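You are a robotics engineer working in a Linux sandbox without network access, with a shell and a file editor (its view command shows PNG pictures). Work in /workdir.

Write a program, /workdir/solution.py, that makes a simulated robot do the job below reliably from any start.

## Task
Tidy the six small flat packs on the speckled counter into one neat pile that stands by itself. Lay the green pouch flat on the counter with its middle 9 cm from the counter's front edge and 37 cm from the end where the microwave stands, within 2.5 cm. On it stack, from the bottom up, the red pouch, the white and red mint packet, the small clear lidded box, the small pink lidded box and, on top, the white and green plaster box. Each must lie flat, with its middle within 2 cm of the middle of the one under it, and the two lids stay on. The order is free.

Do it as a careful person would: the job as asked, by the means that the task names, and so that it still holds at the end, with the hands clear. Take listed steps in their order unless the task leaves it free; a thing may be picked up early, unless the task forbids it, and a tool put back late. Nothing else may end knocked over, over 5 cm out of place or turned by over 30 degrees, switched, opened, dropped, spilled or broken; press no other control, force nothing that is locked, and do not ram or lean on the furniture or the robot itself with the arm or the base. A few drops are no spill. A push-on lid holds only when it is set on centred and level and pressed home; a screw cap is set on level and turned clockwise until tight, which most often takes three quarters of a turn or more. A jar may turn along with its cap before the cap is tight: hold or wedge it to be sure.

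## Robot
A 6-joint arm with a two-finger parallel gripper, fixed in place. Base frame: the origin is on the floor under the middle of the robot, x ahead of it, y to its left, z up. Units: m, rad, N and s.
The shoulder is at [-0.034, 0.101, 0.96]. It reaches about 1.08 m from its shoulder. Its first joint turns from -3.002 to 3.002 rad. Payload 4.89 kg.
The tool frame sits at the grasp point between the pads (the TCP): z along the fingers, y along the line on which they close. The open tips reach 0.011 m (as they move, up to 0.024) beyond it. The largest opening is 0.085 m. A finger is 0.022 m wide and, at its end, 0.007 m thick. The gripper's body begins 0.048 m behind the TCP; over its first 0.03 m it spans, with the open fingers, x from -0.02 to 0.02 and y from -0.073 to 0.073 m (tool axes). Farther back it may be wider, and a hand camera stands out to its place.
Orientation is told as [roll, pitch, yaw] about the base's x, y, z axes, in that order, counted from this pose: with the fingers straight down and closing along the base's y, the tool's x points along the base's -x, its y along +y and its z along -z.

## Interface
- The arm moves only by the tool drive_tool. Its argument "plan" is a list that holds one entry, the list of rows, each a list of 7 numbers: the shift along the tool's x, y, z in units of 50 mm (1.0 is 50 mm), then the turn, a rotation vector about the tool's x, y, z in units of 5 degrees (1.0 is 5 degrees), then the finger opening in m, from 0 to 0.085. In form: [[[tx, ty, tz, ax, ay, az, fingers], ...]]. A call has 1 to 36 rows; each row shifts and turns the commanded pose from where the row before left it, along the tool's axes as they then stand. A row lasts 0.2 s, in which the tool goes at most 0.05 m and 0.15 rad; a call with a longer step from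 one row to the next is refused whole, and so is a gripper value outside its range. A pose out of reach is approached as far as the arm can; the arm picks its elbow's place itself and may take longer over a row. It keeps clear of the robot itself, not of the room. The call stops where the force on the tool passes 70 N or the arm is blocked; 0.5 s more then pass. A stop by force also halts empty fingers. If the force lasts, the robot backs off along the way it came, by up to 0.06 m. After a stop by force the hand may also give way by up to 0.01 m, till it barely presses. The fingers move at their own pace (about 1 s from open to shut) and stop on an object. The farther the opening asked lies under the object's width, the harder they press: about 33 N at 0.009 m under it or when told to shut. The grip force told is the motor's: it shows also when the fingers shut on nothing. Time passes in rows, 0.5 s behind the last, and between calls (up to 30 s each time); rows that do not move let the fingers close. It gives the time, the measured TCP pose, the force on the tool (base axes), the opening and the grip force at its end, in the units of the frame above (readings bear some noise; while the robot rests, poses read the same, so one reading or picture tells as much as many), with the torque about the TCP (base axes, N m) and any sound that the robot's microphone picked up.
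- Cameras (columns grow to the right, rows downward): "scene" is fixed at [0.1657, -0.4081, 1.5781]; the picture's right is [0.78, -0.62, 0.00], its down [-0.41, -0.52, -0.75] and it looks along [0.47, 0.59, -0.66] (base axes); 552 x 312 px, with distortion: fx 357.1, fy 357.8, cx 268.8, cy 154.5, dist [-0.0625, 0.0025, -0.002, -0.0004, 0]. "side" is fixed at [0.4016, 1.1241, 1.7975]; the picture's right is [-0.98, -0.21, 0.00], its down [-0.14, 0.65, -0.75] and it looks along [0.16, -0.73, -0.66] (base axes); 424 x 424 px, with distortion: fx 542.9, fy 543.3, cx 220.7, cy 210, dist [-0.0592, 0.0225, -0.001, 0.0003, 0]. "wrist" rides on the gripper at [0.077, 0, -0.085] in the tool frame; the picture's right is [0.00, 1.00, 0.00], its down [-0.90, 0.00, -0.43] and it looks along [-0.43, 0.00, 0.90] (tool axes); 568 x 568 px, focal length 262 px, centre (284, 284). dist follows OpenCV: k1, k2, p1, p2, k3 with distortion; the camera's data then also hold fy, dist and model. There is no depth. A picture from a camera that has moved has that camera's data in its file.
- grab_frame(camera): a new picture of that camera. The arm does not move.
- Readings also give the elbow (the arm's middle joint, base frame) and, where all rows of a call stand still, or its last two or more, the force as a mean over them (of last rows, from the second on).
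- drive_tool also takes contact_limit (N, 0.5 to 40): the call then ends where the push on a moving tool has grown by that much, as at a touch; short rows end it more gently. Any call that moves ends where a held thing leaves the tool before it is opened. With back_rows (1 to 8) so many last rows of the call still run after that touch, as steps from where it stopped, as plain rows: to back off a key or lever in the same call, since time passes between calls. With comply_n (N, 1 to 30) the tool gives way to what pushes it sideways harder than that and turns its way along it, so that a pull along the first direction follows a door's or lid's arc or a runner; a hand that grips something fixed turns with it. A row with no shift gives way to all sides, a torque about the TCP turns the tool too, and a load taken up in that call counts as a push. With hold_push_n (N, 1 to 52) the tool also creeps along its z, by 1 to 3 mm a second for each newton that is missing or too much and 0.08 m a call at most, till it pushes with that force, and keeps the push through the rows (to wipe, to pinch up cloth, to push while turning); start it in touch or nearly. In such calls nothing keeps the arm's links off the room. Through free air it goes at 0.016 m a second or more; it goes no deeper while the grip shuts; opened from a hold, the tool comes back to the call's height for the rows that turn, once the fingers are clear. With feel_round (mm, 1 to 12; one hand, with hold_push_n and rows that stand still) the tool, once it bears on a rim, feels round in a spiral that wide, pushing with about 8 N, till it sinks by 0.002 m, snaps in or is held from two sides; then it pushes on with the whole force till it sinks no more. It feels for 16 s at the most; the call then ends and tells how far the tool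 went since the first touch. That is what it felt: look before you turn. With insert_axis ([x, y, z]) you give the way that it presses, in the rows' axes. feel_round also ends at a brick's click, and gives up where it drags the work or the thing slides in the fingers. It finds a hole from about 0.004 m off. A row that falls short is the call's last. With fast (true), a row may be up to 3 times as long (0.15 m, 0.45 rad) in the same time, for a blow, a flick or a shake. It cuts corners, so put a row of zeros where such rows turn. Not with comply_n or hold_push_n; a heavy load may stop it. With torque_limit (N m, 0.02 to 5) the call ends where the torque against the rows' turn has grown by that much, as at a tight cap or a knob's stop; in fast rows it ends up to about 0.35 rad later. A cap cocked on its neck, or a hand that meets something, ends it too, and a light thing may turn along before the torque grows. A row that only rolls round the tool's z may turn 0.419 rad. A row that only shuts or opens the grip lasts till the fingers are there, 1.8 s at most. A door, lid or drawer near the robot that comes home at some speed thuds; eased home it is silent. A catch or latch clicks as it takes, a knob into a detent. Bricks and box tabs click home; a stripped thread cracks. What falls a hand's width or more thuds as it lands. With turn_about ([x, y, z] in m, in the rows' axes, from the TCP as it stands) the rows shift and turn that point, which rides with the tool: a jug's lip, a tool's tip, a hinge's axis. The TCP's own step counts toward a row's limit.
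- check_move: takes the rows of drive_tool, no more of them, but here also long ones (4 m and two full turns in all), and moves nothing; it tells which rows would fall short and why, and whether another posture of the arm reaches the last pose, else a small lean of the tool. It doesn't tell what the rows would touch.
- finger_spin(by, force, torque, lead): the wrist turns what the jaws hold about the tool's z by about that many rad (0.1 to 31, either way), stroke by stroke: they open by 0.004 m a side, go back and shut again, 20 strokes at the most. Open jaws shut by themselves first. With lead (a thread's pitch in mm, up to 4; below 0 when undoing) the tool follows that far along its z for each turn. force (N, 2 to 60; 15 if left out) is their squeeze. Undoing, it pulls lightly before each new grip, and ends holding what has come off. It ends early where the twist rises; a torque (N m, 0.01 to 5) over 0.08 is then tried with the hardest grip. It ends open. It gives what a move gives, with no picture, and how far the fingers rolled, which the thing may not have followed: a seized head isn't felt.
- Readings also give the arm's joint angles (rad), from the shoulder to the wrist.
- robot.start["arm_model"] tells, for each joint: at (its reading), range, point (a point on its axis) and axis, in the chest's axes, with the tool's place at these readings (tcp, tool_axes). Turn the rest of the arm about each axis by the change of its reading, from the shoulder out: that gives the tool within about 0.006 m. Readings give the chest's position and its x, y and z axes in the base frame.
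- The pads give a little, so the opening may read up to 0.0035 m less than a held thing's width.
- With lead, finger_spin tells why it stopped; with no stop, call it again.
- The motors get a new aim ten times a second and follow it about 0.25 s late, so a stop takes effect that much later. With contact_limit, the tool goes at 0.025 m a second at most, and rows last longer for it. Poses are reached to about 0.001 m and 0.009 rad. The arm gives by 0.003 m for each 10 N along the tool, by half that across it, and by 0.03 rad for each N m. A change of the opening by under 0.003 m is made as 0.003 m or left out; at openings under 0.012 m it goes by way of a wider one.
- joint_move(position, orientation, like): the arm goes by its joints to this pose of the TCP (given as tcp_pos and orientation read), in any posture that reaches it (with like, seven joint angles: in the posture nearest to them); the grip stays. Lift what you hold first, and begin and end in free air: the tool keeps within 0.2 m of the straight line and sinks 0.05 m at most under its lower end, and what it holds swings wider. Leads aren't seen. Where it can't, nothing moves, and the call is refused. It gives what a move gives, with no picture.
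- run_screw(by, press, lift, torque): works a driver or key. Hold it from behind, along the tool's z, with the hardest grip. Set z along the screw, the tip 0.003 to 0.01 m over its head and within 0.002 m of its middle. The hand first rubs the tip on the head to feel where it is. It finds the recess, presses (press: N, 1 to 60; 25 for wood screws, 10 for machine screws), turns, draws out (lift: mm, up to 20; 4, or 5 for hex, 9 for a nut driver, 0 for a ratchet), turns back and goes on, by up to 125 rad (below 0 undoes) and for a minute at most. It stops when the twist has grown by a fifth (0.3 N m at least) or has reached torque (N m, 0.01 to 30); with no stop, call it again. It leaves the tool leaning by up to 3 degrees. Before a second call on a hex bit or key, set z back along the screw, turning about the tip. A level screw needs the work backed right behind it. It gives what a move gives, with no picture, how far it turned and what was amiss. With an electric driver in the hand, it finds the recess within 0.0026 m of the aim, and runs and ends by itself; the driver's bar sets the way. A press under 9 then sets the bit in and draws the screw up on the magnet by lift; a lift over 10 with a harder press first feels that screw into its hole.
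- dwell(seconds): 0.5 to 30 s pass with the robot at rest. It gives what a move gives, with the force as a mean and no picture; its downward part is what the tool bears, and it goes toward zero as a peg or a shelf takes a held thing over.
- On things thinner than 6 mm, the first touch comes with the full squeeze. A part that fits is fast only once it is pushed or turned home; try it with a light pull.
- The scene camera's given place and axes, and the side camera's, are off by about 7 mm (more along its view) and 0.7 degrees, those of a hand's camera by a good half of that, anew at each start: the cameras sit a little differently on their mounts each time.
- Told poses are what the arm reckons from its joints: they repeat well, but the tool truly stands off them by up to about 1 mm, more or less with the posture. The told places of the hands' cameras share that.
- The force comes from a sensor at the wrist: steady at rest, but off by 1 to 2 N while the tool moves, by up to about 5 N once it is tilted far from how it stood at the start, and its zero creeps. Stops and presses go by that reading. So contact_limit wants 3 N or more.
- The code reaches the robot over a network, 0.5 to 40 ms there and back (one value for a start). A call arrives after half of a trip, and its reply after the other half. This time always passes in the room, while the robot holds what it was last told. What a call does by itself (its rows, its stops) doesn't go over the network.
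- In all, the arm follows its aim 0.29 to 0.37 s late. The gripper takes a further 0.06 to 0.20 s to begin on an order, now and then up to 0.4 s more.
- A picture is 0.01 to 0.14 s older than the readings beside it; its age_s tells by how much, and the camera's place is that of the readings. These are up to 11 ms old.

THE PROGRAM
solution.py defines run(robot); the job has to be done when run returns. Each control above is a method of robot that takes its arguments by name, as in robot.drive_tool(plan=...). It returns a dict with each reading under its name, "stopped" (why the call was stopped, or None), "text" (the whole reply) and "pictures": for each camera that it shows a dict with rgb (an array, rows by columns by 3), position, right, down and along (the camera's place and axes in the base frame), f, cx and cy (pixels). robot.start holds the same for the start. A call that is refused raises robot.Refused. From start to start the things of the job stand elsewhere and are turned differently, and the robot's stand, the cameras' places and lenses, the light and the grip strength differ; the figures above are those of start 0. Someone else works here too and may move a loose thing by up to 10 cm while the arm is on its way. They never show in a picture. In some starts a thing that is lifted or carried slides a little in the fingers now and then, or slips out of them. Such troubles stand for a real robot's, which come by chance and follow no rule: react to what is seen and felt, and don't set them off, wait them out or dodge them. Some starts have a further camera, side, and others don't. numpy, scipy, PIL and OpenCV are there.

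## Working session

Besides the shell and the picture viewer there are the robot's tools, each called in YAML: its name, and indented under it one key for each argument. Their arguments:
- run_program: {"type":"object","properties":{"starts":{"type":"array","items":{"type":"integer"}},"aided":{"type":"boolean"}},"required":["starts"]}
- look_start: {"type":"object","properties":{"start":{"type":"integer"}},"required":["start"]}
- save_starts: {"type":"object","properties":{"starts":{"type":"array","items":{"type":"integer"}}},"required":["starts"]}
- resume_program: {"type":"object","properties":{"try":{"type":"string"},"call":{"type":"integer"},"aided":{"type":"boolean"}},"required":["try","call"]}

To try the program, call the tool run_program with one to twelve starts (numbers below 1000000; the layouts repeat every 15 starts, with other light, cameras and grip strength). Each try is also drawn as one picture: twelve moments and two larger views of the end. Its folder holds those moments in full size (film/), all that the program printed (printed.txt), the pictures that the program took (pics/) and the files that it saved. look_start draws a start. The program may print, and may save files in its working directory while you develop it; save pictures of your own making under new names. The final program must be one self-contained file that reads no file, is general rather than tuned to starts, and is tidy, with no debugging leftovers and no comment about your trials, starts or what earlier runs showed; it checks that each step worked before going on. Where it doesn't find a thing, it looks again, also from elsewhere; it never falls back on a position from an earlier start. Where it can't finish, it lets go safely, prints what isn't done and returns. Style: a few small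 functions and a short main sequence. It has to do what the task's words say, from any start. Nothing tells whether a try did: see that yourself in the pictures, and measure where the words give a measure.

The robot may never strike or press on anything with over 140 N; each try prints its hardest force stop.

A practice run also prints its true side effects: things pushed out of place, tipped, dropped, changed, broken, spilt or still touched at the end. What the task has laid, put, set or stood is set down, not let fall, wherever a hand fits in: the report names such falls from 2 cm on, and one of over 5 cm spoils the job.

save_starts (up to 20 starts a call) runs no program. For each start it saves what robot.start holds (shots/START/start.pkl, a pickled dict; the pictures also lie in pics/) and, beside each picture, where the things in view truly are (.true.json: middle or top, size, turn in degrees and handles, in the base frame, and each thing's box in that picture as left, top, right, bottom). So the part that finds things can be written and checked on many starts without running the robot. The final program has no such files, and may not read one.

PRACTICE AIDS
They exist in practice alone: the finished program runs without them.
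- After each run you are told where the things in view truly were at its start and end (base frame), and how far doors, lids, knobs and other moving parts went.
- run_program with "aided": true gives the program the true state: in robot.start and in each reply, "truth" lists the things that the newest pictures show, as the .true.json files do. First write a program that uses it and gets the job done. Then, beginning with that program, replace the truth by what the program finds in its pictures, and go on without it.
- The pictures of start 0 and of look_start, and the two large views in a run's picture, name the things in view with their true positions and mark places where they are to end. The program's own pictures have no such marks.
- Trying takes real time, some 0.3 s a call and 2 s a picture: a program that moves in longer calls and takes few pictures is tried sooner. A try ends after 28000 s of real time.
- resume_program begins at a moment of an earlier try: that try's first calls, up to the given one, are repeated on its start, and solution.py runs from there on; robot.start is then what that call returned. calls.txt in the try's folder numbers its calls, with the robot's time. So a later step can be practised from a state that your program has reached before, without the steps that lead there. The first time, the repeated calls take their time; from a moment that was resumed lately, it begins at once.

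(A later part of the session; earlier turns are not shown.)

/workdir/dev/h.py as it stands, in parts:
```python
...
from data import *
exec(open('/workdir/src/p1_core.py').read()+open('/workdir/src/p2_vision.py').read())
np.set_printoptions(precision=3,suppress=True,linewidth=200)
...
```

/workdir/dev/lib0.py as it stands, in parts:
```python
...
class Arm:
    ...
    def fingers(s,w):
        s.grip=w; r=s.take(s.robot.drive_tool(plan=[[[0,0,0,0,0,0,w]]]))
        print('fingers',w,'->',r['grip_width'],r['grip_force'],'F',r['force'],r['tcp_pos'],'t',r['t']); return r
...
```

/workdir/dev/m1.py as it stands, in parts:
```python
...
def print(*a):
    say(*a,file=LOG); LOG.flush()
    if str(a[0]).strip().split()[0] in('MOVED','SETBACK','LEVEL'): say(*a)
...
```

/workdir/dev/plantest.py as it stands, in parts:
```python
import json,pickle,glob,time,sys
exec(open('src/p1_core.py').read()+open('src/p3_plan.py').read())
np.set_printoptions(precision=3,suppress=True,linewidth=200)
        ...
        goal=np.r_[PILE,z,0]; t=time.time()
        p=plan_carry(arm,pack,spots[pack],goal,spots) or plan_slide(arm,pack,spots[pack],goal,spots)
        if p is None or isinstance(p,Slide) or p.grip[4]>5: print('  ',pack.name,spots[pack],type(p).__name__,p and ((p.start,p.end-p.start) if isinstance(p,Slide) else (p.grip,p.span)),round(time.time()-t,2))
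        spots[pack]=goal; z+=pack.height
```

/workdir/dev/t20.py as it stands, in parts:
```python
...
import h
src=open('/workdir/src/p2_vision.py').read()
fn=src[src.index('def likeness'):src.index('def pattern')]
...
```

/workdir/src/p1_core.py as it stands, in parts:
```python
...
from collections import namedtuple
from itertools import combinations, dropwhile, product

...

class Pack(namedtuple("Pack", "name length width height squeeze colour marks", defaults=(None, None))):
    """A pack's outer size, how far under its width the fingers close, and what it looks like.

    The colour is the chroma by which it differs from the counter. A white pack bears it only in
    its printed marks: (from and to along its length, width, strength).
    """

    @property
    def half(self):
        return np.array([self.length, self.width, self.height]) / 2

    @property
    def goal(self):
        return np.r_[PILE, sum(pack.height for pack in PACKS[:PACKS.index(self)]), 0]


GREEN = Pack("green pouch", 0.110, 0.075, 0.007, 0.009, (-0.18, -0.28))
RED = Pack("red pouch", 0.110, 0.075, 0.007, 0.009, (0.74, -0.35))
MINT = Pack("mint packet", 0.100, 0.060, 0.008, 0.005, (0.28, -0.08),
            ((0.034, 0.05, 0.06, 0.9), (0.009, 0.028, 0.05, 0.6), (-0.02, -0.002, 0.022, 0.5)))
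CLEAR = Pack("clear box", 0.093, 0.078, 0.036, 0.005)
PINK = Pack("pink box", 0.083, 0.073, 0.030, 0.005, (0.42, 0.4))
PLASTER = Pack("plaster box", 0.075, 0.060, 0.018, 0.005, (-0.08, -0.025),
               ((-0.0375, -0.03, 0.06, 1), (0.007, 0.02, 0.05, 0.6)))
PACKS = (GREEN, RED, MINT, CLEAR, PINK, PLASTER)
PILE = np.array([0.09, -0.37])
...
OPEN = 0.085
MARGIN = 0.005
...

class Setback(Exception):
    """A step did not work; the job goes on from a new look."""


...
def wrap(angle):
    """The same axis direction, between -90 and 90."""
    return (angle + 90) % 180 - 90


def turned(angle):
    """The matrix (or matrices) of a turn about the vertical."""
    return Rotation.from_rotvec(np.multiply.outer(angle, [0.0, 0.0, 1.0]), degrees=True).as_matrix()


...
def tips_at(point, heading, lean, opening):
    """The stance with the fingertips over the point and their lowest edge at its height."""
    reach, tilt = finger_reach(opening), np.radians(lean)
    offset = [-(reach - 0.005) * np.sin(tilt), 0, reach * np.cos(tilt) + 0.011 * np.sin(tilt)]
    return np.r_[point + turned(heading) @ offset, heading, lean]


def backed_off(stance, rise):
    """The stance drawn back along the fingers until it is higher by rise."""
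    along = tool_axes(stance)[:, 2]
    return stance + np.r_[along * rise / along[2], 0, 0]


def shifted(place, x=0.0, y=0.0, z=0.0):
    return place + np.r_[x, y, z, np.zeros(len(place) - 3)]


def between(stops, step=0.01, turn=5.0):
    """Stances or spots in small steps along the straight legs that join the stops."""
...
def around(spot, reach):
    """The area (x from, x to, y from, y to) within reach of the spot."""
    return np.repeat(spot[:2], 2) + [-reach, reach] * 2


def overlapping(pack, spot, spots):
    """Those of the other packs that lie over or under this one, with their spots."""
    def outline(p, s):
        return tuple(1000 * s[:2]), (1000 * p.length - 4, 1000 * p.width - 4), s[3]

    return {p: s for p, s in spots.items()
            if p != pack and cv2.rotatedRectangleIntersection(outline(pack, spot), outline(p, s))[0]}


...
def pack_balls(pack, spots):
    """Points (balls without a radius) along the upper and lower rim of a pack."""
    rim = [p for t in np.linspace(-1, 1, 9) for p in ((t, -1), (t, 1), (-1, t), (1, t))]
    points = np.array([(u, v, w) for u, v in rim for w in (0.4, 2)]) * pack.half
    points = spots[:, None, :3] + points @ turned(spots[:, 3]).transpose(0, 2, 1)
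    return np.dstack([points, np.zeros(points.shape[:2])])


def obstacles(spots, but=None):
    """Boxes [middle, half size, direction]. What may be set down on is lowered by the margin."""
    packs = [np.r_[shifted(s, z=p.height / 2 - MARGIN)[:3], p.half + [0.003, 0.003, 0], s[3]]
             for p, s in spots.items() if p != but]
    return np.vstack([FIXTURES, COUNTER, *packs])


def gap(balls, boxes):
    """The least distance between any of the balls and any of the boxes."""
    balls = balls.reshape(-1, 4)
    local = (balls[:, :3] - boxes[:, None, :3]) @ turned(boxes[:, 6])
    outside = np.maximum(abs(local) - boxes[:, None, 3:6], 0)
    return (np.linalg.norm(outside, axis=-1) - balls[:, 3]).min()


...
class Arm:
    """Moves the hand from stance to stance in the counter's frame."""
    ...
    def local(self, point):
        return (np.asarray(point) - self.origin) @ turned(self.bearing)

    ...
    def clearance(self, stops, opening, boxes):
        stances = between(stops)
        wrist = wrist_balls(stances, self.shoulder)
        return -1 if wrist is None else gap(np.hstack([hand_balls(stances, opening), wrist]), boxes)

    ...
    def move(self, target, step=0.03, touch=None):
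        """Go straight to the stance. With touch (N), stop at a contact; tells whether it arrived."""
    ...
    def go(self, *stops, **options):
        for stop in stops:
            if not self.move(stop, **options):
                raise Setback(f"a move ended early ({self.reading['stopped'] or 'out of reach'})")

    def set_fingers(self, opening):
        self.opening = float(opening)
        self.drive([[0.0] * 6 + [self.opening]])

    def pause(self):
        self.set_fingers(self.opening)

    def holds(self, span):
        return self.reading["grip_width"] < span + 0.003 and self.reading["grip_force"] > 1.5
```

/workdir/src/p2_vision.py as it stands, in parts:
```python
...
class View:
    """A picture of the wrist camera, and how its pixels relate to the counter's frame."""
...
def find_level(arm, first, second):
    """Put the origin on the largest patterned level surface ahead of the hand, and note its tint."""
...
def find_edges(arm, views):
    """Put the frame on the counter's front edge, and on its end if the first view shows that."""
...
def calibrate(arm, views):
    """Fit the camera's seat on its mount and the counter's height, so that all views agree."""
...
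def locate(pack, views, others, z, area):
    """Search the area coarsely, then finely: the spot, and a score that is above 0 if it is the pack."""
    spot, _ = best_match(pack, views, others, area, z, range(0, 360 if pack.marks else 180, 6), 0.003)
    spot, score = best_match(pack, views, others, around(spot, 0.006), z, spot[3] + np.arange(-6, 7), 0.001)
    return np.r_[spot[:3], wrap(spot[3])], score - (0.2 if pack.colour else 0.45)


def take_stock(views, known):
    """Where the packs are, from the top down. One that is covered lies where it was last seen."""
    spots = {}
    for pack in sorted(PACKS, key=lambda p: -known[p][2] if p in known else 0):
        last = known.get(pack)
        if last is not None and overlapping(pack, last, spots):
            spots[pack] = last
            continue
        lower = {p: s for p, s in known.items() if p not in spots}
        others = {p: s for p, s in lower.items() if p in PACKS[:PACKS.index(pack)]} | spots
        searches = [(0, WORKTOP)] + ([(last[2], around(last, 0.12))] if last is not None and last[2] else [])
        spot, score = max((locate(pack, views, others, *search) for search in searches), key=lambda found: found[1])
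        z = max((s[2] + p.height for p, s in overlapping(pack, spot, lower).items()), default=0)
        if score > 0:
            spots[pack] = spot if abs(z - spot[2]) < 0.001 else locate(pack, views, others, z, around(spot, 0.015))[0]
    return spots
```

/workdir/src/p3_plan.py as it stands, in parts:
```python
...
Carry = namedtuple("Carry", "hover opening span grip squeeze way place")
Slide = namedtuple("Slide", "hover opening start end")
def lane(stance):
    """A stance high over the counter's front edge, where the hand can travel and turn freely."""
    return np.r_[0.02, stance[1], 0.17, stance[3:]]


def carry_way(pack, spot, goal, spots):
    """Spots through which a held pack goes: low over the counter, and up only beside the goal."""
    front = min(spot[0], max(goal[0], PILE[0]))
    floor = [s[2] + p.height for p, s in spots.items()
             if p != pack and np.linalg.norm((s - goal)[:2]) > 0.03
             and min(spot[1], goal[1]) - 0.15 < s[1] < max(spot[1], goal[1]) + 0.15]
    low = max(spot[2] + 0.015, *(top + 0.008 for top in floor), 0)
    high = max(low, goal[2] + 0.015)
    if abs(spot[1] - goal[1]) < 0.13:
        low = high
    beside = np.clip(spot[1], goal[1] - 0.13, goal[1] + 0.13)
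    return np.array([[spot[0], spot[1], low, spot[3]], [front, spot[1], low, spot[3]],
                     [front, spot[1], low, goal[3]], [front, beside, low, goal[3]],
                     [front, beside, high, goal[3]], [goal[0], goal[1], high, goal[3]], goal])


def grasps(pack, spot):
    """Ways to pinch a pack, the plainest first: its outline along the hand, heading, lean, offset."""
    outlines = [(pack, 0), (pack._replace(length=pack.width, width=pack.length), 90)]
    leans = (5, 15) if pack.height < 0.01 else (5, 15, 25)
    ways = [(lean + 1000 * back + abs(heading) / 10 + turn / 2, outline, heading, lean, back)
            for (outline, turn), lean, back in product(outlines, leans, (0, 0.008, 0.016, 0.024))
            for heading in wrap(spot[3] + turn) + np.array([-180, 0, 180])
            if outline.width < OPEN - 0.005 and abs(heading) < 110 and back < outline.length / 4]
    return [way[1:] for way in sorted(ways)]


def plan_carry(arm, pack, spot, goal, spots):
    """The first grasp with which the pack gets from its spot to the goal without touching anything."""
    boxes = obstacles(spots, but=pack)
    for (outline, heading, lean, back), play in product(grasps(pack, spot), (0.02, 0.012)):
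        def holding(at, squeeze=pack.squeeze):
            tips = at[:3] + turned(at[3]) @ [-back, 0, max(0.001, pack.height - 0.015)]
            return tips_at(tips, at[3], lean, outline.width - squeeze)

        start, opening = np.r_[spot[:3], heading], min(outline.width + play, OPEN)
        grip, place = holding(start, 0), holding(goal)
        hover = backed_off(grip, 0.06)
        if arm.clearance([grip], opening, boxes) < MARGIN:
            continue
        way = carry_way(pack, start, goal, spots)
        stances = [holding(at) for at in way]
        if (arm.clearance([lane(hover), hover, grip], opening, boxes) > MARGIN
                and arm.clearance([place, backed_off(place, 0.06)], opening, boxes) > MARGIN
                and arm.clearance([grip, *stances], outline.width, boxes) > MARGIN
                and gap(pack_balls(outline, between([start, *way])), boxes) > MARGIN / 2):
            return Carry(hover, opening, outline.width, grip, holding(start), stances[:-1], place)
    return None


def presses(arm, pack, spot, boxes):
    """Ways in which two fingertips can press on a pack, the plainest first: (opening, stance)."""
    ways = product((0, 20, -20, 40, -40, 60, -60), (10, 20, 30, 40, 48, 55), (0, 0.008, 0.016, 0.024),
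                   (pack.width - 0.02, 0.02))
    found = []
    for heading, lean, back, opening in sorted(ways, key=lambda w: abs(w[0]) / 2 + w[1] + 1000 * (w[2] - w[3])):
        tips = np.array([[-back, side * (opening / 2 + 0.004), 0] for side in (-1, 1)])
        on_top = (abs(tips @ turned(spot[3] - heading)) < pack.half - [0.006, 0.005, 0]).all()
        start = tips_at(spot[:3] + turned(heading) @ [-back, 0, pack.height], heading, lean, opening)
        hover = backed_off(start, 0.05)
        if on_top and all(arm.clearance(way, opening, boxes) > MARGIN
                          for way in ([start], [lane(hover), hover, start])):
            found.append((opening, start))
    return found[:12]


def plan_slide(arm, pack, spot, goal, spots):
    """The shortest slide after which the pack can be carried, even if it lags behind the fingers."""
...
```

```bash
cd /workdir && python - <<'E'
s=open('src/p1_core.py').read()
old=s[s.index('class Pack('):s.index('    @property\n    def half')]
new='''class Pack(namedtuple("Pack", "name length width height squeeze bar colour marks", defaults=(None, None))):
    """A pack's outer size, how far under its width the fingers close, and what it looks like.

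    A match counts if its score is over the bar. The colour is the chroma by which the pack differs
    from the counter. A white pack bears it only in its printed marks: (from and to along its
    length, width, strength).
    """

'''
s=s.replace(old,new)
s=s.replace("0.007, 0.009, (","0.007, 0.009, 0.25, (").replace("0.008, 0.005, (","0.008, 0.005, 0.2, (").replace("0.036, 0.005)","0.036, 0.005, 0.45)")
s=s.replace("0.030, 0.005, (","0.030, 0.005, 0.25, (").replace("0.018, 0.005, (","0.018, 0.005, 0.12, (")
s=s.replace('''    def outline(p, s):
        return tuple(1000 * s[:2]), (1000 * p.length - 4, 1000 * p.width - 4), s[3]

    return {p: s for p, s in spots.items()
            if p != pack and cv2.rotatedRectangleIntersection(outline(pack, spot), outline(p, s))[0]}
''','''    def outline(p, s, extra):
        return tuple(1000 * s[:2]), tuple(2000 * (p.half[:2] + extra)), s[3]

    own = outline(pack, spot, reach)
    return {p: s for p, s in spots.items()
            if p.name != pack.name and cv2.rotatedRectangleIntersection(own, outline(p, s, 0))[0]}
''').replace('''def overlapping(pack, spot, spots):
    """Those of the other packs that lie over or under this one, with their spots."""''','''def overlapping(pack, spot, spots, reach=-0.004):
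    """Those of the other packs that lie over or under this one, or within reach of it."""''')
open('src/p1_core.py','w').write(s)

s=open('src/p2_vision.py').read()
s=s.replace("score - (0.2 if pack.colour else 0.45)","score").replace("the spot, and a score that is above 0 if it is the pack.","the best spot and its score.").replace("if score > 0:","if score > pack.bar:")
open('src/p2_vision.py','w').write(s)

s=open('src/p3_plan.py').read()
old=s[s.index("def carry_way("):s.index("def grasps(")]
new='''def carry_way(pack, spot, goal, spots, berth):
    """Spots through which a held pack goes: just over what is within the berth, up only beside the goal."""
    front = min(spot[0], max(goal[0], PILE[0]))
    beside = np.clip(spot[1], goal[1] - 0.13, goal[1] + 0.13)
    way = np.array([spot, [front, *spot[1:]], [front, spot[1], 0, goal[3]], [front, beside, 0, goal[3]],
                    [front, beside, 0, goal[3]], goal])
    under = overlapping(pack, goal, spots)
    tops = [s[2] + p.height + 0.008 for at in between(way, 0.02, 15)
            for p, s in overlapping(pack, at, spots, berth).items() if p not in under]
    way[:, 2] = max([spot[2] + 0.015, *tops])
    way[0 if beside == spot[1] else 4:, 2] = max(way[0, 2], goal[2] + 0.015)
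    return [*way, goal]


'''
s=s.replace(old,new)
old=s[s.index("def plan_carry("):]
new='''def plan_carry(arm, pack, spot, goal, spots):
    """The first grasp with which the pack gets from its spot to the goal without touching anything."""
    boxes = obstacles(spots, but=pack)
    for (outline, heading, lean, back), play in product(grasps(pack, spot), (0.02, 0.012)):
        def holding(at, squeeze=pack.squeeze):
            tips = at[:3] + turned(at[3]) @ [-back, 0, max(0.001, pack.height - 0.015)]
            return tips_at(tips, at[3], lean, outline.width - squeeze)

        start, opening = np.r_[spot[:3], heading], min(outline.width + play, OPEN)
        grip, place = holding(start, 0), holding(goal)
        hover = backed_off(grip, 0.06)
        if any(arm.clearance(stops, opening, boxes) < MARGIN
               for stops in ([grip], [place, backed_off(place, 0.06)], [lane(hover), hover, grip])):
            continue
        for berth in (0.012, 0.1):
            way = carry_way(outline, start, goal, spots, berth)
            stances = [holding(at) for at in way]
            if (arm.clearance([grip, *stances], outline.width, boxes) > MARGIN
                    and gap(pack_balls(outline, between([start, *way])), boxes) > MARGIN / 2):
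                return Carry(hover, opening, outline.width, grip, holding(start), stances[:-1], place)
    return None


def presses(arm, pack, spot, aside, boxes):
    """Ways in which two fingertips can press on a pack, the plainest first: (opening, stance)."""
    ways = product((0, 20, -20, 40, -40, 60, -60), (10, 20, 30, 40, 48, 55), (0, 0.008, 0.016, 0.024),
                   (pack.width - 0.02, 0.02, 0.002))
    for heading, lean, back, opening in sorted(ways, key=lambda w: abs(w[0]) / 2 + w[1] + 1000 * (w[2] - w[3])):
        tips = aside + [[-back, side * (opening / 2 + 0.004), 0] for side in (-1, 1)] @ turned(-heading)
        start = tips_at(spot[:3] + tips.mean(0) + [0, 0, pack.height], heading, lean, opening)
        hover = backed_off(start, 0.05)
        if ((abs(tips @ turned(spot[3])) < pack.half - [0.006, 0.005, 0]).all()
                and gap(np.c_[spot[:3] + tips, [0, 0]], boxes) > 0
                and all(arm.clearance(way, opening, boxes) > MARGIN for way in ([start], [lane(hover), hover, start]))):
            yield opening, start


def plan_slide(arm, pack, spot, goal, spots):
    """The shortest slide after which the pack can be carried, even if it lags behind the fingers.

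    A pack that leans on others is pressed on its low side and drawn off them.
    """
    rise, spot = spot[2], shifted(spot, z=-spot[2])
    under = overlapping(pack, spot, spots)
    away = sum(((spot - s)[:3] * [1, 1, 0] for s in under.values()), np.zeros(3))
    boxes, beside = (obstacles({p: s for p, s in spots.items() if p not in skip}, pack) for skip in ((), under))
    room = min(MARGIN, gap(pack_balls(pack, spot[None]), beside) - 0.001)
    starts = list(islice(presses(arm, pack, spot, 0.018 * away / max(np.linalg.norm(away), 1e-9), boxes), 12))
    shifts = np.array(list(product(np.arange(-0.21, 0.07, 0.03), np.arange(-0.12, 0.13, 0.03), [0],
                                   (0, 25, -25, 50, -50))))
    for shift in shifts[np.argsort(np.hypot(shifts[:, 0], 1.5 * shifts[:, 1]) + abs(shifts[:, 3]) / 300)]:
        end = spot + shift
        if not (starts and 0.055 < end[0] < max(spot[0] + 0.001, 0.12) and end[1] < -0.04 and shift[:3] @ away >= 0
                and gap(pack_balls(pack, between([spot, end])), beside) > room
                and all(plan_carry(arm, pack, at, goal, spots) for at in (spot + 0.7 * shift, end))):
            continue
        for opening, start in starts:
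            stop = np.r_[end[:3] + turned(shift[3]) @ (start[:3] - spot[:3]), start[3] + shift[3], start[4]]
            leave = backed_off(stop, 0.05)
            if arm.clearance([start, stop, leave, lane(leave)], opening, boxes) > MARGIN:
                start = shifted(start, z=rise)
                return Slide(backed_off(start, 0.05), opening, start, stop)
    return None


def lies_flat(pack, spot, spots):
    """Whether the pack lies on the counter, or with its middle well on another pack."""
    return spot[2] == 0 or any(
        s[2] + p.height > spot[2] - 0.001 and (abs((spot - s)[:3] @ turned(s[3])) < p.half - 0.008)[:2].all()
        for p, s in overlapping(pack, spot, spots).items())


def plan_move(arm, pack, goal, spots):
    """Carry the pack to the goal or, where the fingers cannot take it, slide it to where they can."""
    plan = ((lies_flat(pack, spots[pack], spots) and plan_carry(arm, pack, spots[pack], goal, spots))
            or plan_slide(arm, pack, spots[pack], goal, spots))
    if not plan:
        raise Setback(f"there is no way to take the {pack.name}")
    return plan


def next_move(arm, left, spots):
    """The pack to move and its goal: the next one onto the pile, unless another is in the way there."""
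    def fits(pack, goal):
        return (all(s[2] + p.height < goal[2] + 0.001 for p, s in overlapping(pack, goal, spots, 0.003).items())
                and plan_carry(arm, pack, goal, goal, spots))

    if fits(left[0], left[0].goal):
        return left[0], left[0].goal
    for pack in sorted(spots.keys() & left[1:], key=lambda p: np.linalg.norm(spots[p][:2] - PILE))[:1]:
        for y in sorted(np.arange(-0.85, -0.05, 0.03), key=lambda y: abs(y - spots[pack][1])):
            if abs(y - PILE[1]) > 0.14 and fits(pack, np.array([0.08, y, 0, 0])):
                return pack, np.array([0.08, y, 0, 0])
    raise Setback(f"there is no room for the {left[0].name} on the pile")
'''
s=s.replace(old,new)
open('src/p3_plan.py','w').write(s)
s=open('src/p1_core.py').read()
s=s.replace("dropwhile, product","dropwhile, islice, product")
open('src/p1_core.py','w').write(s)
E
cat > src/p4_main.py <<'E'


# ---------------------------------------------------------------- looking round

def look_from(arm, stance):
    """A view from the stance, or from as near to it as the arm gets."""
    arm.move(np.array(stance, float))
    return View(arm)


def travel(arm, target, opening, spots):
    """Bring the empty hand to the stance: directly if there is room, else along the front edge."""
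    boxes = obstacles(spots)
    if arm.clearance([arm.stance, target], max(arm.opening, opening), boxes) < 0.02:
        arm.go(lane(arm.stance))
        arm.opening = opening
        arm.go(lane(target))
    arm.opening = opening
    arm.go(target)


def find_corner(arm, lean):
    """Follow the counter's front edge to its end, and return a view of that corner."""
    stance = np.r_[shifted(arm.stance, z=0.03)[:3], 0, lean]
    first = look_from(arm, stance)
    second = look_from(arm, shifted(stance, y=-np.copysign(0.05, arm.reading["tcp_pos"][1])))
    find_level(arm, first, second)
    at_end, ahead = find_edges(arm, [second]), 0
    for _ in range(10):
        over_corner = at_end
        view = look_from(arm, [0.08, -0.15 if at_end else ahead, 0.24, 0, 0])
        at_end, ahead = find_edges(arm, [view]), 0.2
        if at_end and over_corner:
            return view
    raise Setback("the counter's end is not in view")


def find_counter(arm):
    """Put the arm's frame on the counter's corner, with the wrist camera calibrated."""
    for lean in (20, 35, 5):
        try:
            corner = find_corner(arm, lean)
            views = [look_from(arm, stance) for stance in CALIBRATION]
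            calibrate(arm, [corner, *views[:-1]])
            if find_edges(arm, [corner, views[-1]]):
                return
        except Setback as setback:
            print(f"Looking again: {setback}")
    raise Setback("the counter was not found")


def still_to_stack(spots):
    return list(dropwhile(lambda p: p in spots and np.linalg.norm((spots[p] - p.goal)[:3] * [1, 1, 3]) < 0.008, PACKS))


def survey(arm, known):
    """Look along the counter, from further places while a pack is missing, and tell where they lie."""
    views = []
    for stances in LOOKOUTS:
        for stance in np.array(stances):
            if arm.clearance([stance, lane(stance)], OPEN, obstacles(known)) > 0.01:
                travel(arm, stance, OPEN, known)
                views.append(View(arm))
        spots = take_stock(views, known)
        if len(spots) == len(PACKS):
            return spots
    if still_to_stack(spots)[0] not in spots:
        raise Setback(f"the {still_to_stack(spots)[0].name} is not in view")
    return spots


def look_closer(arm, pack, spots):
    """The pack's spot as seen from just over it, provided that it has not been moved."""
    views, spot = [View(arm)], spots[pack]
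    (near, score), (_, best) = (locate(pack, views, spots, spot[2], around(spot, reach)) for reach in (0.008, 0.11))
    if score < max(pack.bar, best - 0.05):
        raise Setback(f"the {pack.name} is no longer where it was")
    return near


# ---------------------------------------------------------------- handling

def press(arm, unloaded, lowest):
    """Lower the hand by millimetres until it bears on something; tells whether it does."""
    while arm.reading["force"][2] < unloaded + 3:
        if arm.stance[2] < lowest or not arm.move(shifted(arm.stance, z=-0.001)):
            return False
    return True


def slide(arm, plan):
    """Press two fingertips on the pack and draw it over the counter."""
    try:
        arm.go(backed_off(plan.start, 0.008), shifted(plan.start, z=0.003), touch=8)
        unloaded = arm.weigh()
        for stance in between([plan.start, plan.end], 0.02, 10)[1:]:
            if not press(arm, unloaded, plan.end[2] - 0.004):
                raise Setback("there is no pack under the fingers")
            arm.go(np.r_[stance[:2], arm.stance[2], stance[3:]], step=0.005, touch=12)
    finally:
        arm.move(shifted(arm.stance, z=0.006))
        arm.move(backed_off(arm.stance, 0.045))


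def grip(arm, pack, plan):
    """Close the fingers up to the pack, then squeeze it with their tips kept at one height."""
    arm.go(backed_off(plan.grip, pack.height / 2 + 0.008), touch=8)
    arm.go(plan.grip, step=0.003, touch=6)
    arm.move(plan.grip)
    arm.set_fingers(plan.span)
    arm.opening = plan.span - pack.squeeze
    arm.move(plan.squeeze)
    for _ in range(6):
        width = arm.reading["grip_width"]
        arm.pause()
        if arm.holds(plan.span) and abs(arm.reading["grip_width"] - width) < 0.0003:
            return
    raise Setback(f"the fingers did not get hold of the {pack.name}")


def set_down(arm, stance, depth):
    """Lower what is held until it rests, at most to depth under the stance; tells whether it does."""
    unloaded = arm.weigh()
    arm.move(shifted(stance, z=0.003), step=0.002, touch=5)
    return press(arm, unloaded, stance[2] - depth)


def carry(arm, pack, plan):
    """Take the pack to its place. If it cannot be set down there, put it back."""
    passed = []
    try:
        grip(arm, pack, plan)
        for stance in plan.way:
            arm.go(stance, step=0.02 if passed else 0.005)
            passed.append(stance)
            if not arm.holds(plan.span):
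                raise Setback(f"the {pack.name} slipped out of the fingers")
        if not set_down(arm, plan.place, 0.005):
            raise Setback(f"there is nothing to set the {pack.name} on")
    except Setback:
        if arm.holds(plan.span):
            all(arm.move(stance, step=0.02) for stance in reversed(passed))
            set_down(arm, np.r_[arm.stance[:2], plan.squeeze[2], arm.stance[3:]], 0.1)
        raise
    finally:
        arm.set_fingers(plan.opening)
        arm.move(backed_off(arm.stance, 0.05), step=0.015)


def move_pack(arm, pack, goal, spots):
    """Go to the pack, look again, and carry or slide it. The spots tell where it should then be."""
    plan = plan_move(arm, pack, goal, spots)
    travel(arm, plan.hover, plan.opening, spots)
    spots[pack] = look_closer(arm, pack, spots)
    plan = plan_move(arm, pack, goal, spots)
    travel(arm, plan.hover, plan.opening, spots)
    if isinstance(plan, Slide):
        slide(arm, plan)
    else:
        spots[pack] = goal
        carry(arm, pack, plan)


def run(robot):
    arm, spots, left = Arm(robot), {}, PACKS
    for _ in range(30):
        try:
            if not spots:
                find_counter(arm)
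            spots = survey(arm, spots)
            left = still_to_stack(spots)
            if not left:
                print("The pile is complete.")
                return
            move_pack(arm, *next_move(arm, left, spots), spots)
        except Setback as setback:
            print(f"Looking again: {setback}")
    print("Not done. Still to be stacked:", ", ".join(pack.name for pack in left))
E
python - <<'E'
s=open('/workdir/src/p1_core.py').read()
s=s.replace('''    def holds(self, span):''','''    def weigh(self):
        """The upward force on the hand at rest."""
        self.pause()
        return self.reading["force"][2]

    def holds(self, span):''')
s=s.replace('''

class Setback(''','''
# Stances for the camera: to calibrate it, and to look for the packs (further rounds if one is missing).
CALIBRATION = [[0.04, -0.15, 0.14, -70, 10], [0.04, -0.25, 0.14, 70, 10], [0.06, -0.15, 0.2, 0, 25],
               [0.06, -0.37, 0.2, 0, 25], [0.08, -0.6, 0.22, 0, 0]]
LOOKOUTS = [[[0.06, y, 0.2, 0, lean] for y, lean in ((-0.76, 25), (-0.58, 25), (-0.15, 25), (-0.37, 10))],
            [[0.08, y, 0.14, 0, 40] for y in (-0.25, -0.48, -0.66, -0.82)],
            [[0.05, y, 0.17, heading, 25] for y, heading in ((-0.8, 30), (-0.62, -30), (-0.47, 30), (-0.27, -30), (-0.1, 0))]]


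class Setback(''')
open('/workdir/src/p1_core.py','w').write(s)
E
sed -i 's/p=plan_carry(arm,pack,spots\[pack\],goal,spots) or plan_slide(arm,pack,spots\[pack\],goal,spots)/q,goal=next_move(arm,PACKS[PACKS.index(pack):],spots); assert q==pack; p=plan_move(arm,pack,goal,spots)/; s/p.grip\[4\]>5/p.grip[4]>5 or p.way[0][2]-p.squeeze[2]>0.016/; s/(p.grip,p.span))/(p.grip,p.span,round(p.way[0][2]-p.squeeze[2],3)))/' dev/plantest.py; python dev/plantest.py
```

```text
start 0 [0.538 0.6   0.85 ]
   green pouch [  0.123  -0.088   0.    -90.   ] Slide (array([ 0.12 , -0.088,  0.028,  0.   , 10.   ]), array([-0.03,  0.  ,  0.  ,  0.  ,  0.  ])) 0.08
   red pouch [  0.115  -0.243   0.    -90.   ] Slide (array([ 0.112, -0.243,  0.028,  0.   , 10.   ]), array([-0.03,  0.  ,  0.  ,  0.  ,  0.  ])) 0.07
   mint packet [ 0.058 -0.49   0.     0.   ] Carry (array([ 0.057, -0.49 ,  0.021,  0.   ,  5.   ]), 0.06, np.float64(0.029)) 0.01
start 1 [0.588 0.6   0.85 ]
   red pouch [  0.12   -0.248   0.    -90.   ] Slide (array([ 0.117, -0.248,  0.028,  0.   , 10.   ]), array([-0.03,  0.  ,  0.  ,  0.  ,  0.  ])) 0.07
   mint packet [ 0.153 -0.486  0.     0.   ] Slide (array([ 0.144, -0.486,  0.033,  0.   , 30.   ]), array([-0.03,  0.  ,  0.  ,  0.  ,  0.  ])) 0.15
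   plaster box [  0.243  -0.721   0.    -25.   ] Slide (array([ 0.204, -0.721,  0.04 ,  0.   , 55.   ]), array([-0.03,  0.03,  0.  ,  0.  ,  0.  ])) 0.26
start 2 [0.538 0.6   0.85 ]
   red pouch [  0.064  -0.241   0.    -90.   ] Carry (array([  0.064,  -0.24 ,   0.016, -90.   ,   5.   ]), 0.075, np.float64(0.022)) 0.01
   mint packet [ 0.104 -0.586  0.     0.   ] Slide (array([ 0.101, -0.586,  0.032,  0.   , 10.   ]), array([0.  , 0.03, 0.  , 0.  , 0.  ])) 0.06
   clear box [ 0.082 -0.67   0.     0.   ] Carry (array([ 0.081, -0.67 ,  0.035,  0.   ,  5.   ]), 0.078, np.float64(0.026)) 0.01
   pink box [ 0.082 -0.8    0.     0.   ] Carry (array([ 0.081, -0.8  ,  0.031,  0.   ,  5.   ]), 0.073, np.float64(0.026)) 0.02
   plaster box [ 0.133 -0.469  0.     3.   ] Slide (array([ 0.127, -0.471,  0.043, 20.   , 20.   ]), array([ 0.  , -0.03,  0.  ,  0.  ,  0.  ])) 0.13
start 3 [0.538 0.55  0.85 ]
   green pouch [  0.121  -0.091   0.    -90.   ] Slide (array([ 0.118, -0.091,  0.028,  0.   , 10.   ]), array([-0.03,  0.  ,  0.  ,  0.  ,  0.  ])) 0.07
   mint packet [ 0.059 -0.575  0.     0.   ] Slide (array([ 0.056, -0.575,  0.032,  0.   , 10.   ]), array([0.  , 0.03, 0.  , 0.  , 0.  ])) 0.06
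start 4 [0.638 0.6   0.85 ]
   mint packet [ 0.046 -0.49   0.     0.   ] Carry (array([ 0.045, -0.49 ,  0.021,  0.   ,  5.   ]), 0.06, np.float64(0.029)) 0.01
start 5 [0.638 0.55  0.85 ]
   mint packet [ 0.188 -0.713  0.     0.   ] Carry (array([ 0.176, -0.713,  0.022,  0.   , 15.   ]), 0.06, np.float64(0.044)) 0.02
   plaster box [ 0.239 -0.603  0.    63.   ] Slide (array([ 0.236, -0.603,  0.042,  0.   , 10.   ]), array([-0.03,  0.  ,  0.  ,  0.  ,  0.  ])) 0.09
start 6 [0.538 0.6   0.85 ]
   mint packet [ 0.084 -0.478  0.     0.   ] Carry (array([ 0.083, -0.478,  0.021,  0.   ,  5.   ]), 0.06, np.float64(0.029)) 0.01
   plaster box [  0.241  -0.716   0.    -28.   ] Slide (array([  0.216,  -0.695,   0.044, -40.   ,  30.   ]), array([-0.03,  0.03,  0.  ,  0.  ,  0.  ])) 0.25
start 7 [0.588 0.6   0.85 ]
   green pouch [  0.139  -0.055   0.    -90.   ] Slide (array([ 0.136, -0.055,  0.028,  0.   , 10.   ]), array([-0.06,  0.  ,  0.  ,  0.  ,  0.  ])) 0.11
   red pouch [  0.126  -0.249   0.    -90.   ] Slide (array([ 0.123, -0.249,  0.028,  0.   , 10.   ]), array([-0.03,  0.  ,  0.  ,  0.  ,  0.  ])) 0.06
   plaster box [  0.22   -0.722   0.    -17.   ] Slide (array([  0.209,  -0.718,   0.042, -20.   ,  40.   ]), array([-0.03,  0.  ,  0.  ,  0.  ,  0.  ])) 0.13
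start 8 [0.588 0.6   0.85 ]
   green pouch [  0.119  -0.053   0.    -90.   ] Slide (array([ 0.116, -0.053,  0.028,  0.   , 10.   ]), array([-0.03,  0.  ,  0.  ,  0.  ,  0.  ])) 0.07
   plaster box [  0.24   -0.609   0.    -11.   ] Slide (array([ 0.234, -0.609,  0.043,  0.   , 20.   ]), array([-0.03,  0.  ,  0.  ,  0.  ,  0.  ])) 0.66
start 9 [0.588 0.6   0.85 ]
   red pouch [  0.128  -0.207   0.    -90.   ] Slide (array([ 0.125, -0.207,  0.028,  0.   , 10.   ]), array([-0.03,  0.  ,  0.  ,  0.  ,  0.  ])) 0.06
start 10 [0.388 0.8   0.85 ]
   green pouch [  0.092  -0.08    0.    -90.   ] Slide (array([ 0.089, -0.08 ,  0.028,  0.   , 10.   ]), array([-0.03,  0.  ,  0.  ,  0.  ,  0.  ])) 0.07
   red pouch [  0.127  -0.21    0.    -90.   ] Slide (array([ 0.122, -0.21 ,  0.029,  0.   , 20.   ]), array([-0.03,  0.  ,  0.  ,  0.  ,  0.  ])) 0.07
   plaster box [ 0.262 -0.563  0.    62.   ] Slide (array([ 0.244, -0.57 ,  0.042, 20.   , 40.   ]), array([-0.06, -0.03,  0.  ,  0.  ,  0.  ])) 0.57
start 11 [0.588 0.6   0.85 ]
   plaster box [ 0.217 -0.576  0.    16.   ] Carry (array([ 0.211, -0.578,  0.025, 16.   , 25.   ]), 0.06, np.float64(0.015)) 0.02
start 12 [0.588 0.6   0.85 ]
   green pouch [  0.162  -0.047   0.    -90.   ] Slide (array([ 0.157, -0.047,  0.029,  0.   , 20.   ]), array([-0.09,  0.  ,  0.  ,  0.  ,  0.  ])) 0.15
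   red pouch [  0.128  -0.203   0.    -90.   ] Slide (array([ 0.125, -0.203,  0.028,  0.   , 10.   ]), array([-0.03,  0.  ,  0.  ,  0.  ,  0.  ])) 0.06
   mint packet [ 0.04  -0.473  0.     0.   ] Carry (array([ 0.039, -0.473,  0.021,  0.   ,  5.   ]), 0.06, np.float64(0.029)) 0.01
start 13 [0.588 0.55  0.85 ]
   plaster box [  0.241  -0.571   0.    -90.   ] Slide (array([ 0.233, -0.578,  0.042, 40.   , 10.   ]), array([-0.03,  0.  ,  0.  ,  0.  ,  0.  ])) 0.12
start 14 [0.588 0.55  0.85 ]
   red pouch [  0.142  -0.247   0.    -90.   ] Slide (array([ 0.139, -0.247,  0.028,  0.   , 10.   ]), array([-0.06,  0.  ,  0.  ,  0.  ,  0.  ])) 0.11
   mint packet [ 0.047 -0.488  0.     0.   ] Carry (array([ 0.046, -0.488,  0.021,  0.   ,  5.   ]), 0.06, np.float64(0.029)) 0.01
   plaster box [  0.207  -0.793   0.    -33.   ] Slide (array([ 0.193, -0.793,  0.043,  0.   , 20.   ]), array([-0.03,  0.  ,  0.  ,  0.  ,  0.  ])) 0.1
```

```bash
cd /workdir && python - <<'E'
s=open('src/p4_main.py').read()
s=s.replace('''    boxes = obstacles(spots)
    if arm.clearance([arm.stance, target], max(arm.opening, opening), boxes) < 0.02:''','''    room = min(0.02, np.linalg.norm((target - arm.stance)[:3]) / 3)
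    if arm.clearance([arm.stance, target], max(arm.opening, opening), obstacles(spots)) < room:''')
s=s.replace('''    """Put the arm's frame on the counter's corner, with the wrist camera calibrated."""''','''    """Put the arm's frame on the counter's corner and calibrate the camera; tells whether that worked."""''')
s=s.replace('''                return
        except Setback as setback:
            print(f"Looking again: {setback}")
    raise Setback("the counter was not found")''','''                return True
        except Setback as setback:
            print(f"Looking again: {setback}")
    return False''')
s=s[:s.index("def run(robot)")]+'''def stack(arm):
    """Stack the packs, with a look at the counter after every step; tells which ones are left."""
    spots, left = {}, PACKS
    for _ in range(30):
        try:
            spots = survey(arm, spots)
            left = still_to_stack(spots)
            if not left:
                break
            move_pack(arm, *next_move(arm, left, spots), spots)
        except Setback as setback:
            print(f"Looking again: {setback}")
    return left


def run(robot):
    arm = Arm(robot)
    left = stack(arm) if find_counter(arm) else PACKS
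    if left:
        print("Not done. Still to be stacked:", ", ".join(pack.name for pack in left))
    else:
        print("The pile is complete.")
'''
open('src/p4_main.py','w').write(s)
E
cat > dev/trace.py <<'E'


import pickle as _pk, builtins as _b, time as _t
np.set_printoptions(precision=4,suppress=True,linewidth=200)
_LOG=open('log.txt','w'); _SHOTS=[]; _S={'arm':None,'truth':{},'tag':('start',),'corner':None}
def log(*a):
    _b.print(f"{_S['arm'].reading['t']:6.1f}" if _S['arm'] else '',*a,file=_LOG); _LOG.flush()
def print(*a): log('!!',*a); _b.print(*a)
def _things(r):
    t=r.get('truth') or []; return t['things'] if isinstance(t,dict) else t
def _truth(things):
    out={}
    for t in things:
        if 'size' not in t or 'centre' not in t: continue
        c=np.array(t['centre']); n=t['name']
        pack={'kelp pouch':GREEN,'chilli pouch':RED,'mint packet':MINT,'plaster box':PLASTER}.get(n)
        if pack: out[pack]=np.r_[c[:2],c[2]-pack.height/2-0.0002,wrap(t['yaw']+90),t.get('tilt',0)]
        if n=='food box lid':
            pack=CLEAR if t['size'][0]>0.088 else PINK
            out[pack]=np.r_[c[:2],c[2]+0.004-pack.height,wrap(t['yaw']),t.get('tilt',0)]
    return out
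def _err(p,s):
    if p not in _S['truth']: return ''
    t=_S['truth'][p]; a=_S['arm']; d=np.r_[(s[:3]-a.local(t[:3]))*1000,wrap(s[3]-t[3]+a.bearing)]
    return ' err '+' '.join(f'{x:.0f}' for x in d)+(f' TILT {t[4]}' if t[4]>1 else '')+(' BAD' if abs(d).max()>4.5 else '')
_Arm=Arm
class Arm(_Arm):
    def __init__(s,robot):
        super().__init__(robot); _S['arm']=s; _S['truth'].update(_truth(_things(robot.start)))
        if PINK in _S['truth']: _S['corner']=np.r_[_S['truth'][PINK][:2]-[0.082,-0.8],0.85]
    def drive(s,rows,**o):
        super().drive(rows,**o)
        if s.reading['stopped']: log('   stopped',s.reading['stopped'][:70],s.stance,s.reading['force'])
_View=View
class View(_View):
    def __init__(s,arm):
        robot=arm.robot
        class R:
            def __getattr__(_,k): return getattr(robot,k)
            def grab_frame(_,**k):
                r=robot.grab_frame(**k); _S['seen']=_truth(_things(r)); _S['truth'].update(_S['seen']); return r
        arm.robot=R(); super().__init__(arm); arm.robot=robot
        pic=dict(s.picture); pic['rgb']=cv2.imencode('.png',pic['rgb'])[1]
        pic.update(tag=_S['tag'],stance=arm.stance,opening=arm.opening,origin=arm.origin.copy(),bearing=arm.bearing,mount=arm.mount.copy(),tint=arm.tint,t=arm.reading['t'],truth={p.name:np.r_[arm.local(v[:3]),v[3]-arm.bearing] for p,v in _S['seen'].items()})
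        _SHOTS.append(pic)
def _wrap(name,before=None,after=None):
    f=globals()[name]
    def g(*a,**k):
        if before: before(*a,**k)
        r=f(*a,**k)
        if after: after(r,*a,**k)
        return r
    globals()[name]=g
def _tag(*t): _S['tag']=t
_wrap('find_edges',after=lambda r,arm,v:log('edges',r,arm.origin if _S['corner'] is None else ((arm.origin-_S['corner'])*1000).round(1),round(arm.bearing,2)))
_wrap('survey',before=lambda arm,k:_tag('survey',{p.name:s for p,s in k.items()}))
_SC={}
_wrap('locate',after=lambda r,p,*a:_SC.setdefault(p,[]).append(round(r[1],2)))
_wrap('take_stock',before=lambda *a:_SC.clear(),after=lambda r,v,k:log('stock',len(v),*[f"\n          {p.name:12} {r[p] if p in r else 'MISSING'} {_SC.get(p)}{_err(p,r[p]) if p in r else ''}" for p in PACKS if p not in r or p not in k or abs((r[p]-k[p])[:3]).max()>0.003 or 'BAD' in _err(p,r[p]) or (p in _SC and (max(_SC[p])<p.bar+0.12 or r[p][2]>0))]))
_wrap('look_closer',before=lambda arm,p,s:(_SC.clear(),_tag('hover',p.name,{q.name:v for q,v in s.items()})),after=lambda r,arm,p,s:log('closer',r,_SC[p],_err(p,r)))
_wrap('plan_move',after=lambda r,arm,p,g,s:log('plan',p.name,type(r).__name__,r.hover,r.opening,(r.end-r.start) if isinstance(r,Slide) else r.span))
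_wrap('grip',after=lambda r,arm,p,plan:log('gripped',arm.reading['grip_width'],arm.reading['grip_force'],arm.reading['force']))
_wrap('set_down',after=lambda r,arm,st,d:log('set down',r,((arm.stance-st)[:3]*1000).round(1),arm.reading['force'],arm.reading['grip_width']))
_wrap('slide',after=lambda r,arm,plan:log('slid'))
_run=run
def run(robot):
    try: _run(robot)
    finally: _pk.dump(_SHOTS,open('shots.pkl','wb'))
E
cat > dev/build.sh <<'E'
#!/bin/bash
cd /workdir; cat src/p1_core.py src/p2_vision.py src/p3_plan.py src/p4_main.py "$@" > solution.py; python -c "compile(open('solution.py').read(),'s','exec')"; wc -l solution.py
E
chmod +x dev/build.sh; dev/build.sh dev/trace.py
```

```text
908 solution.py
```

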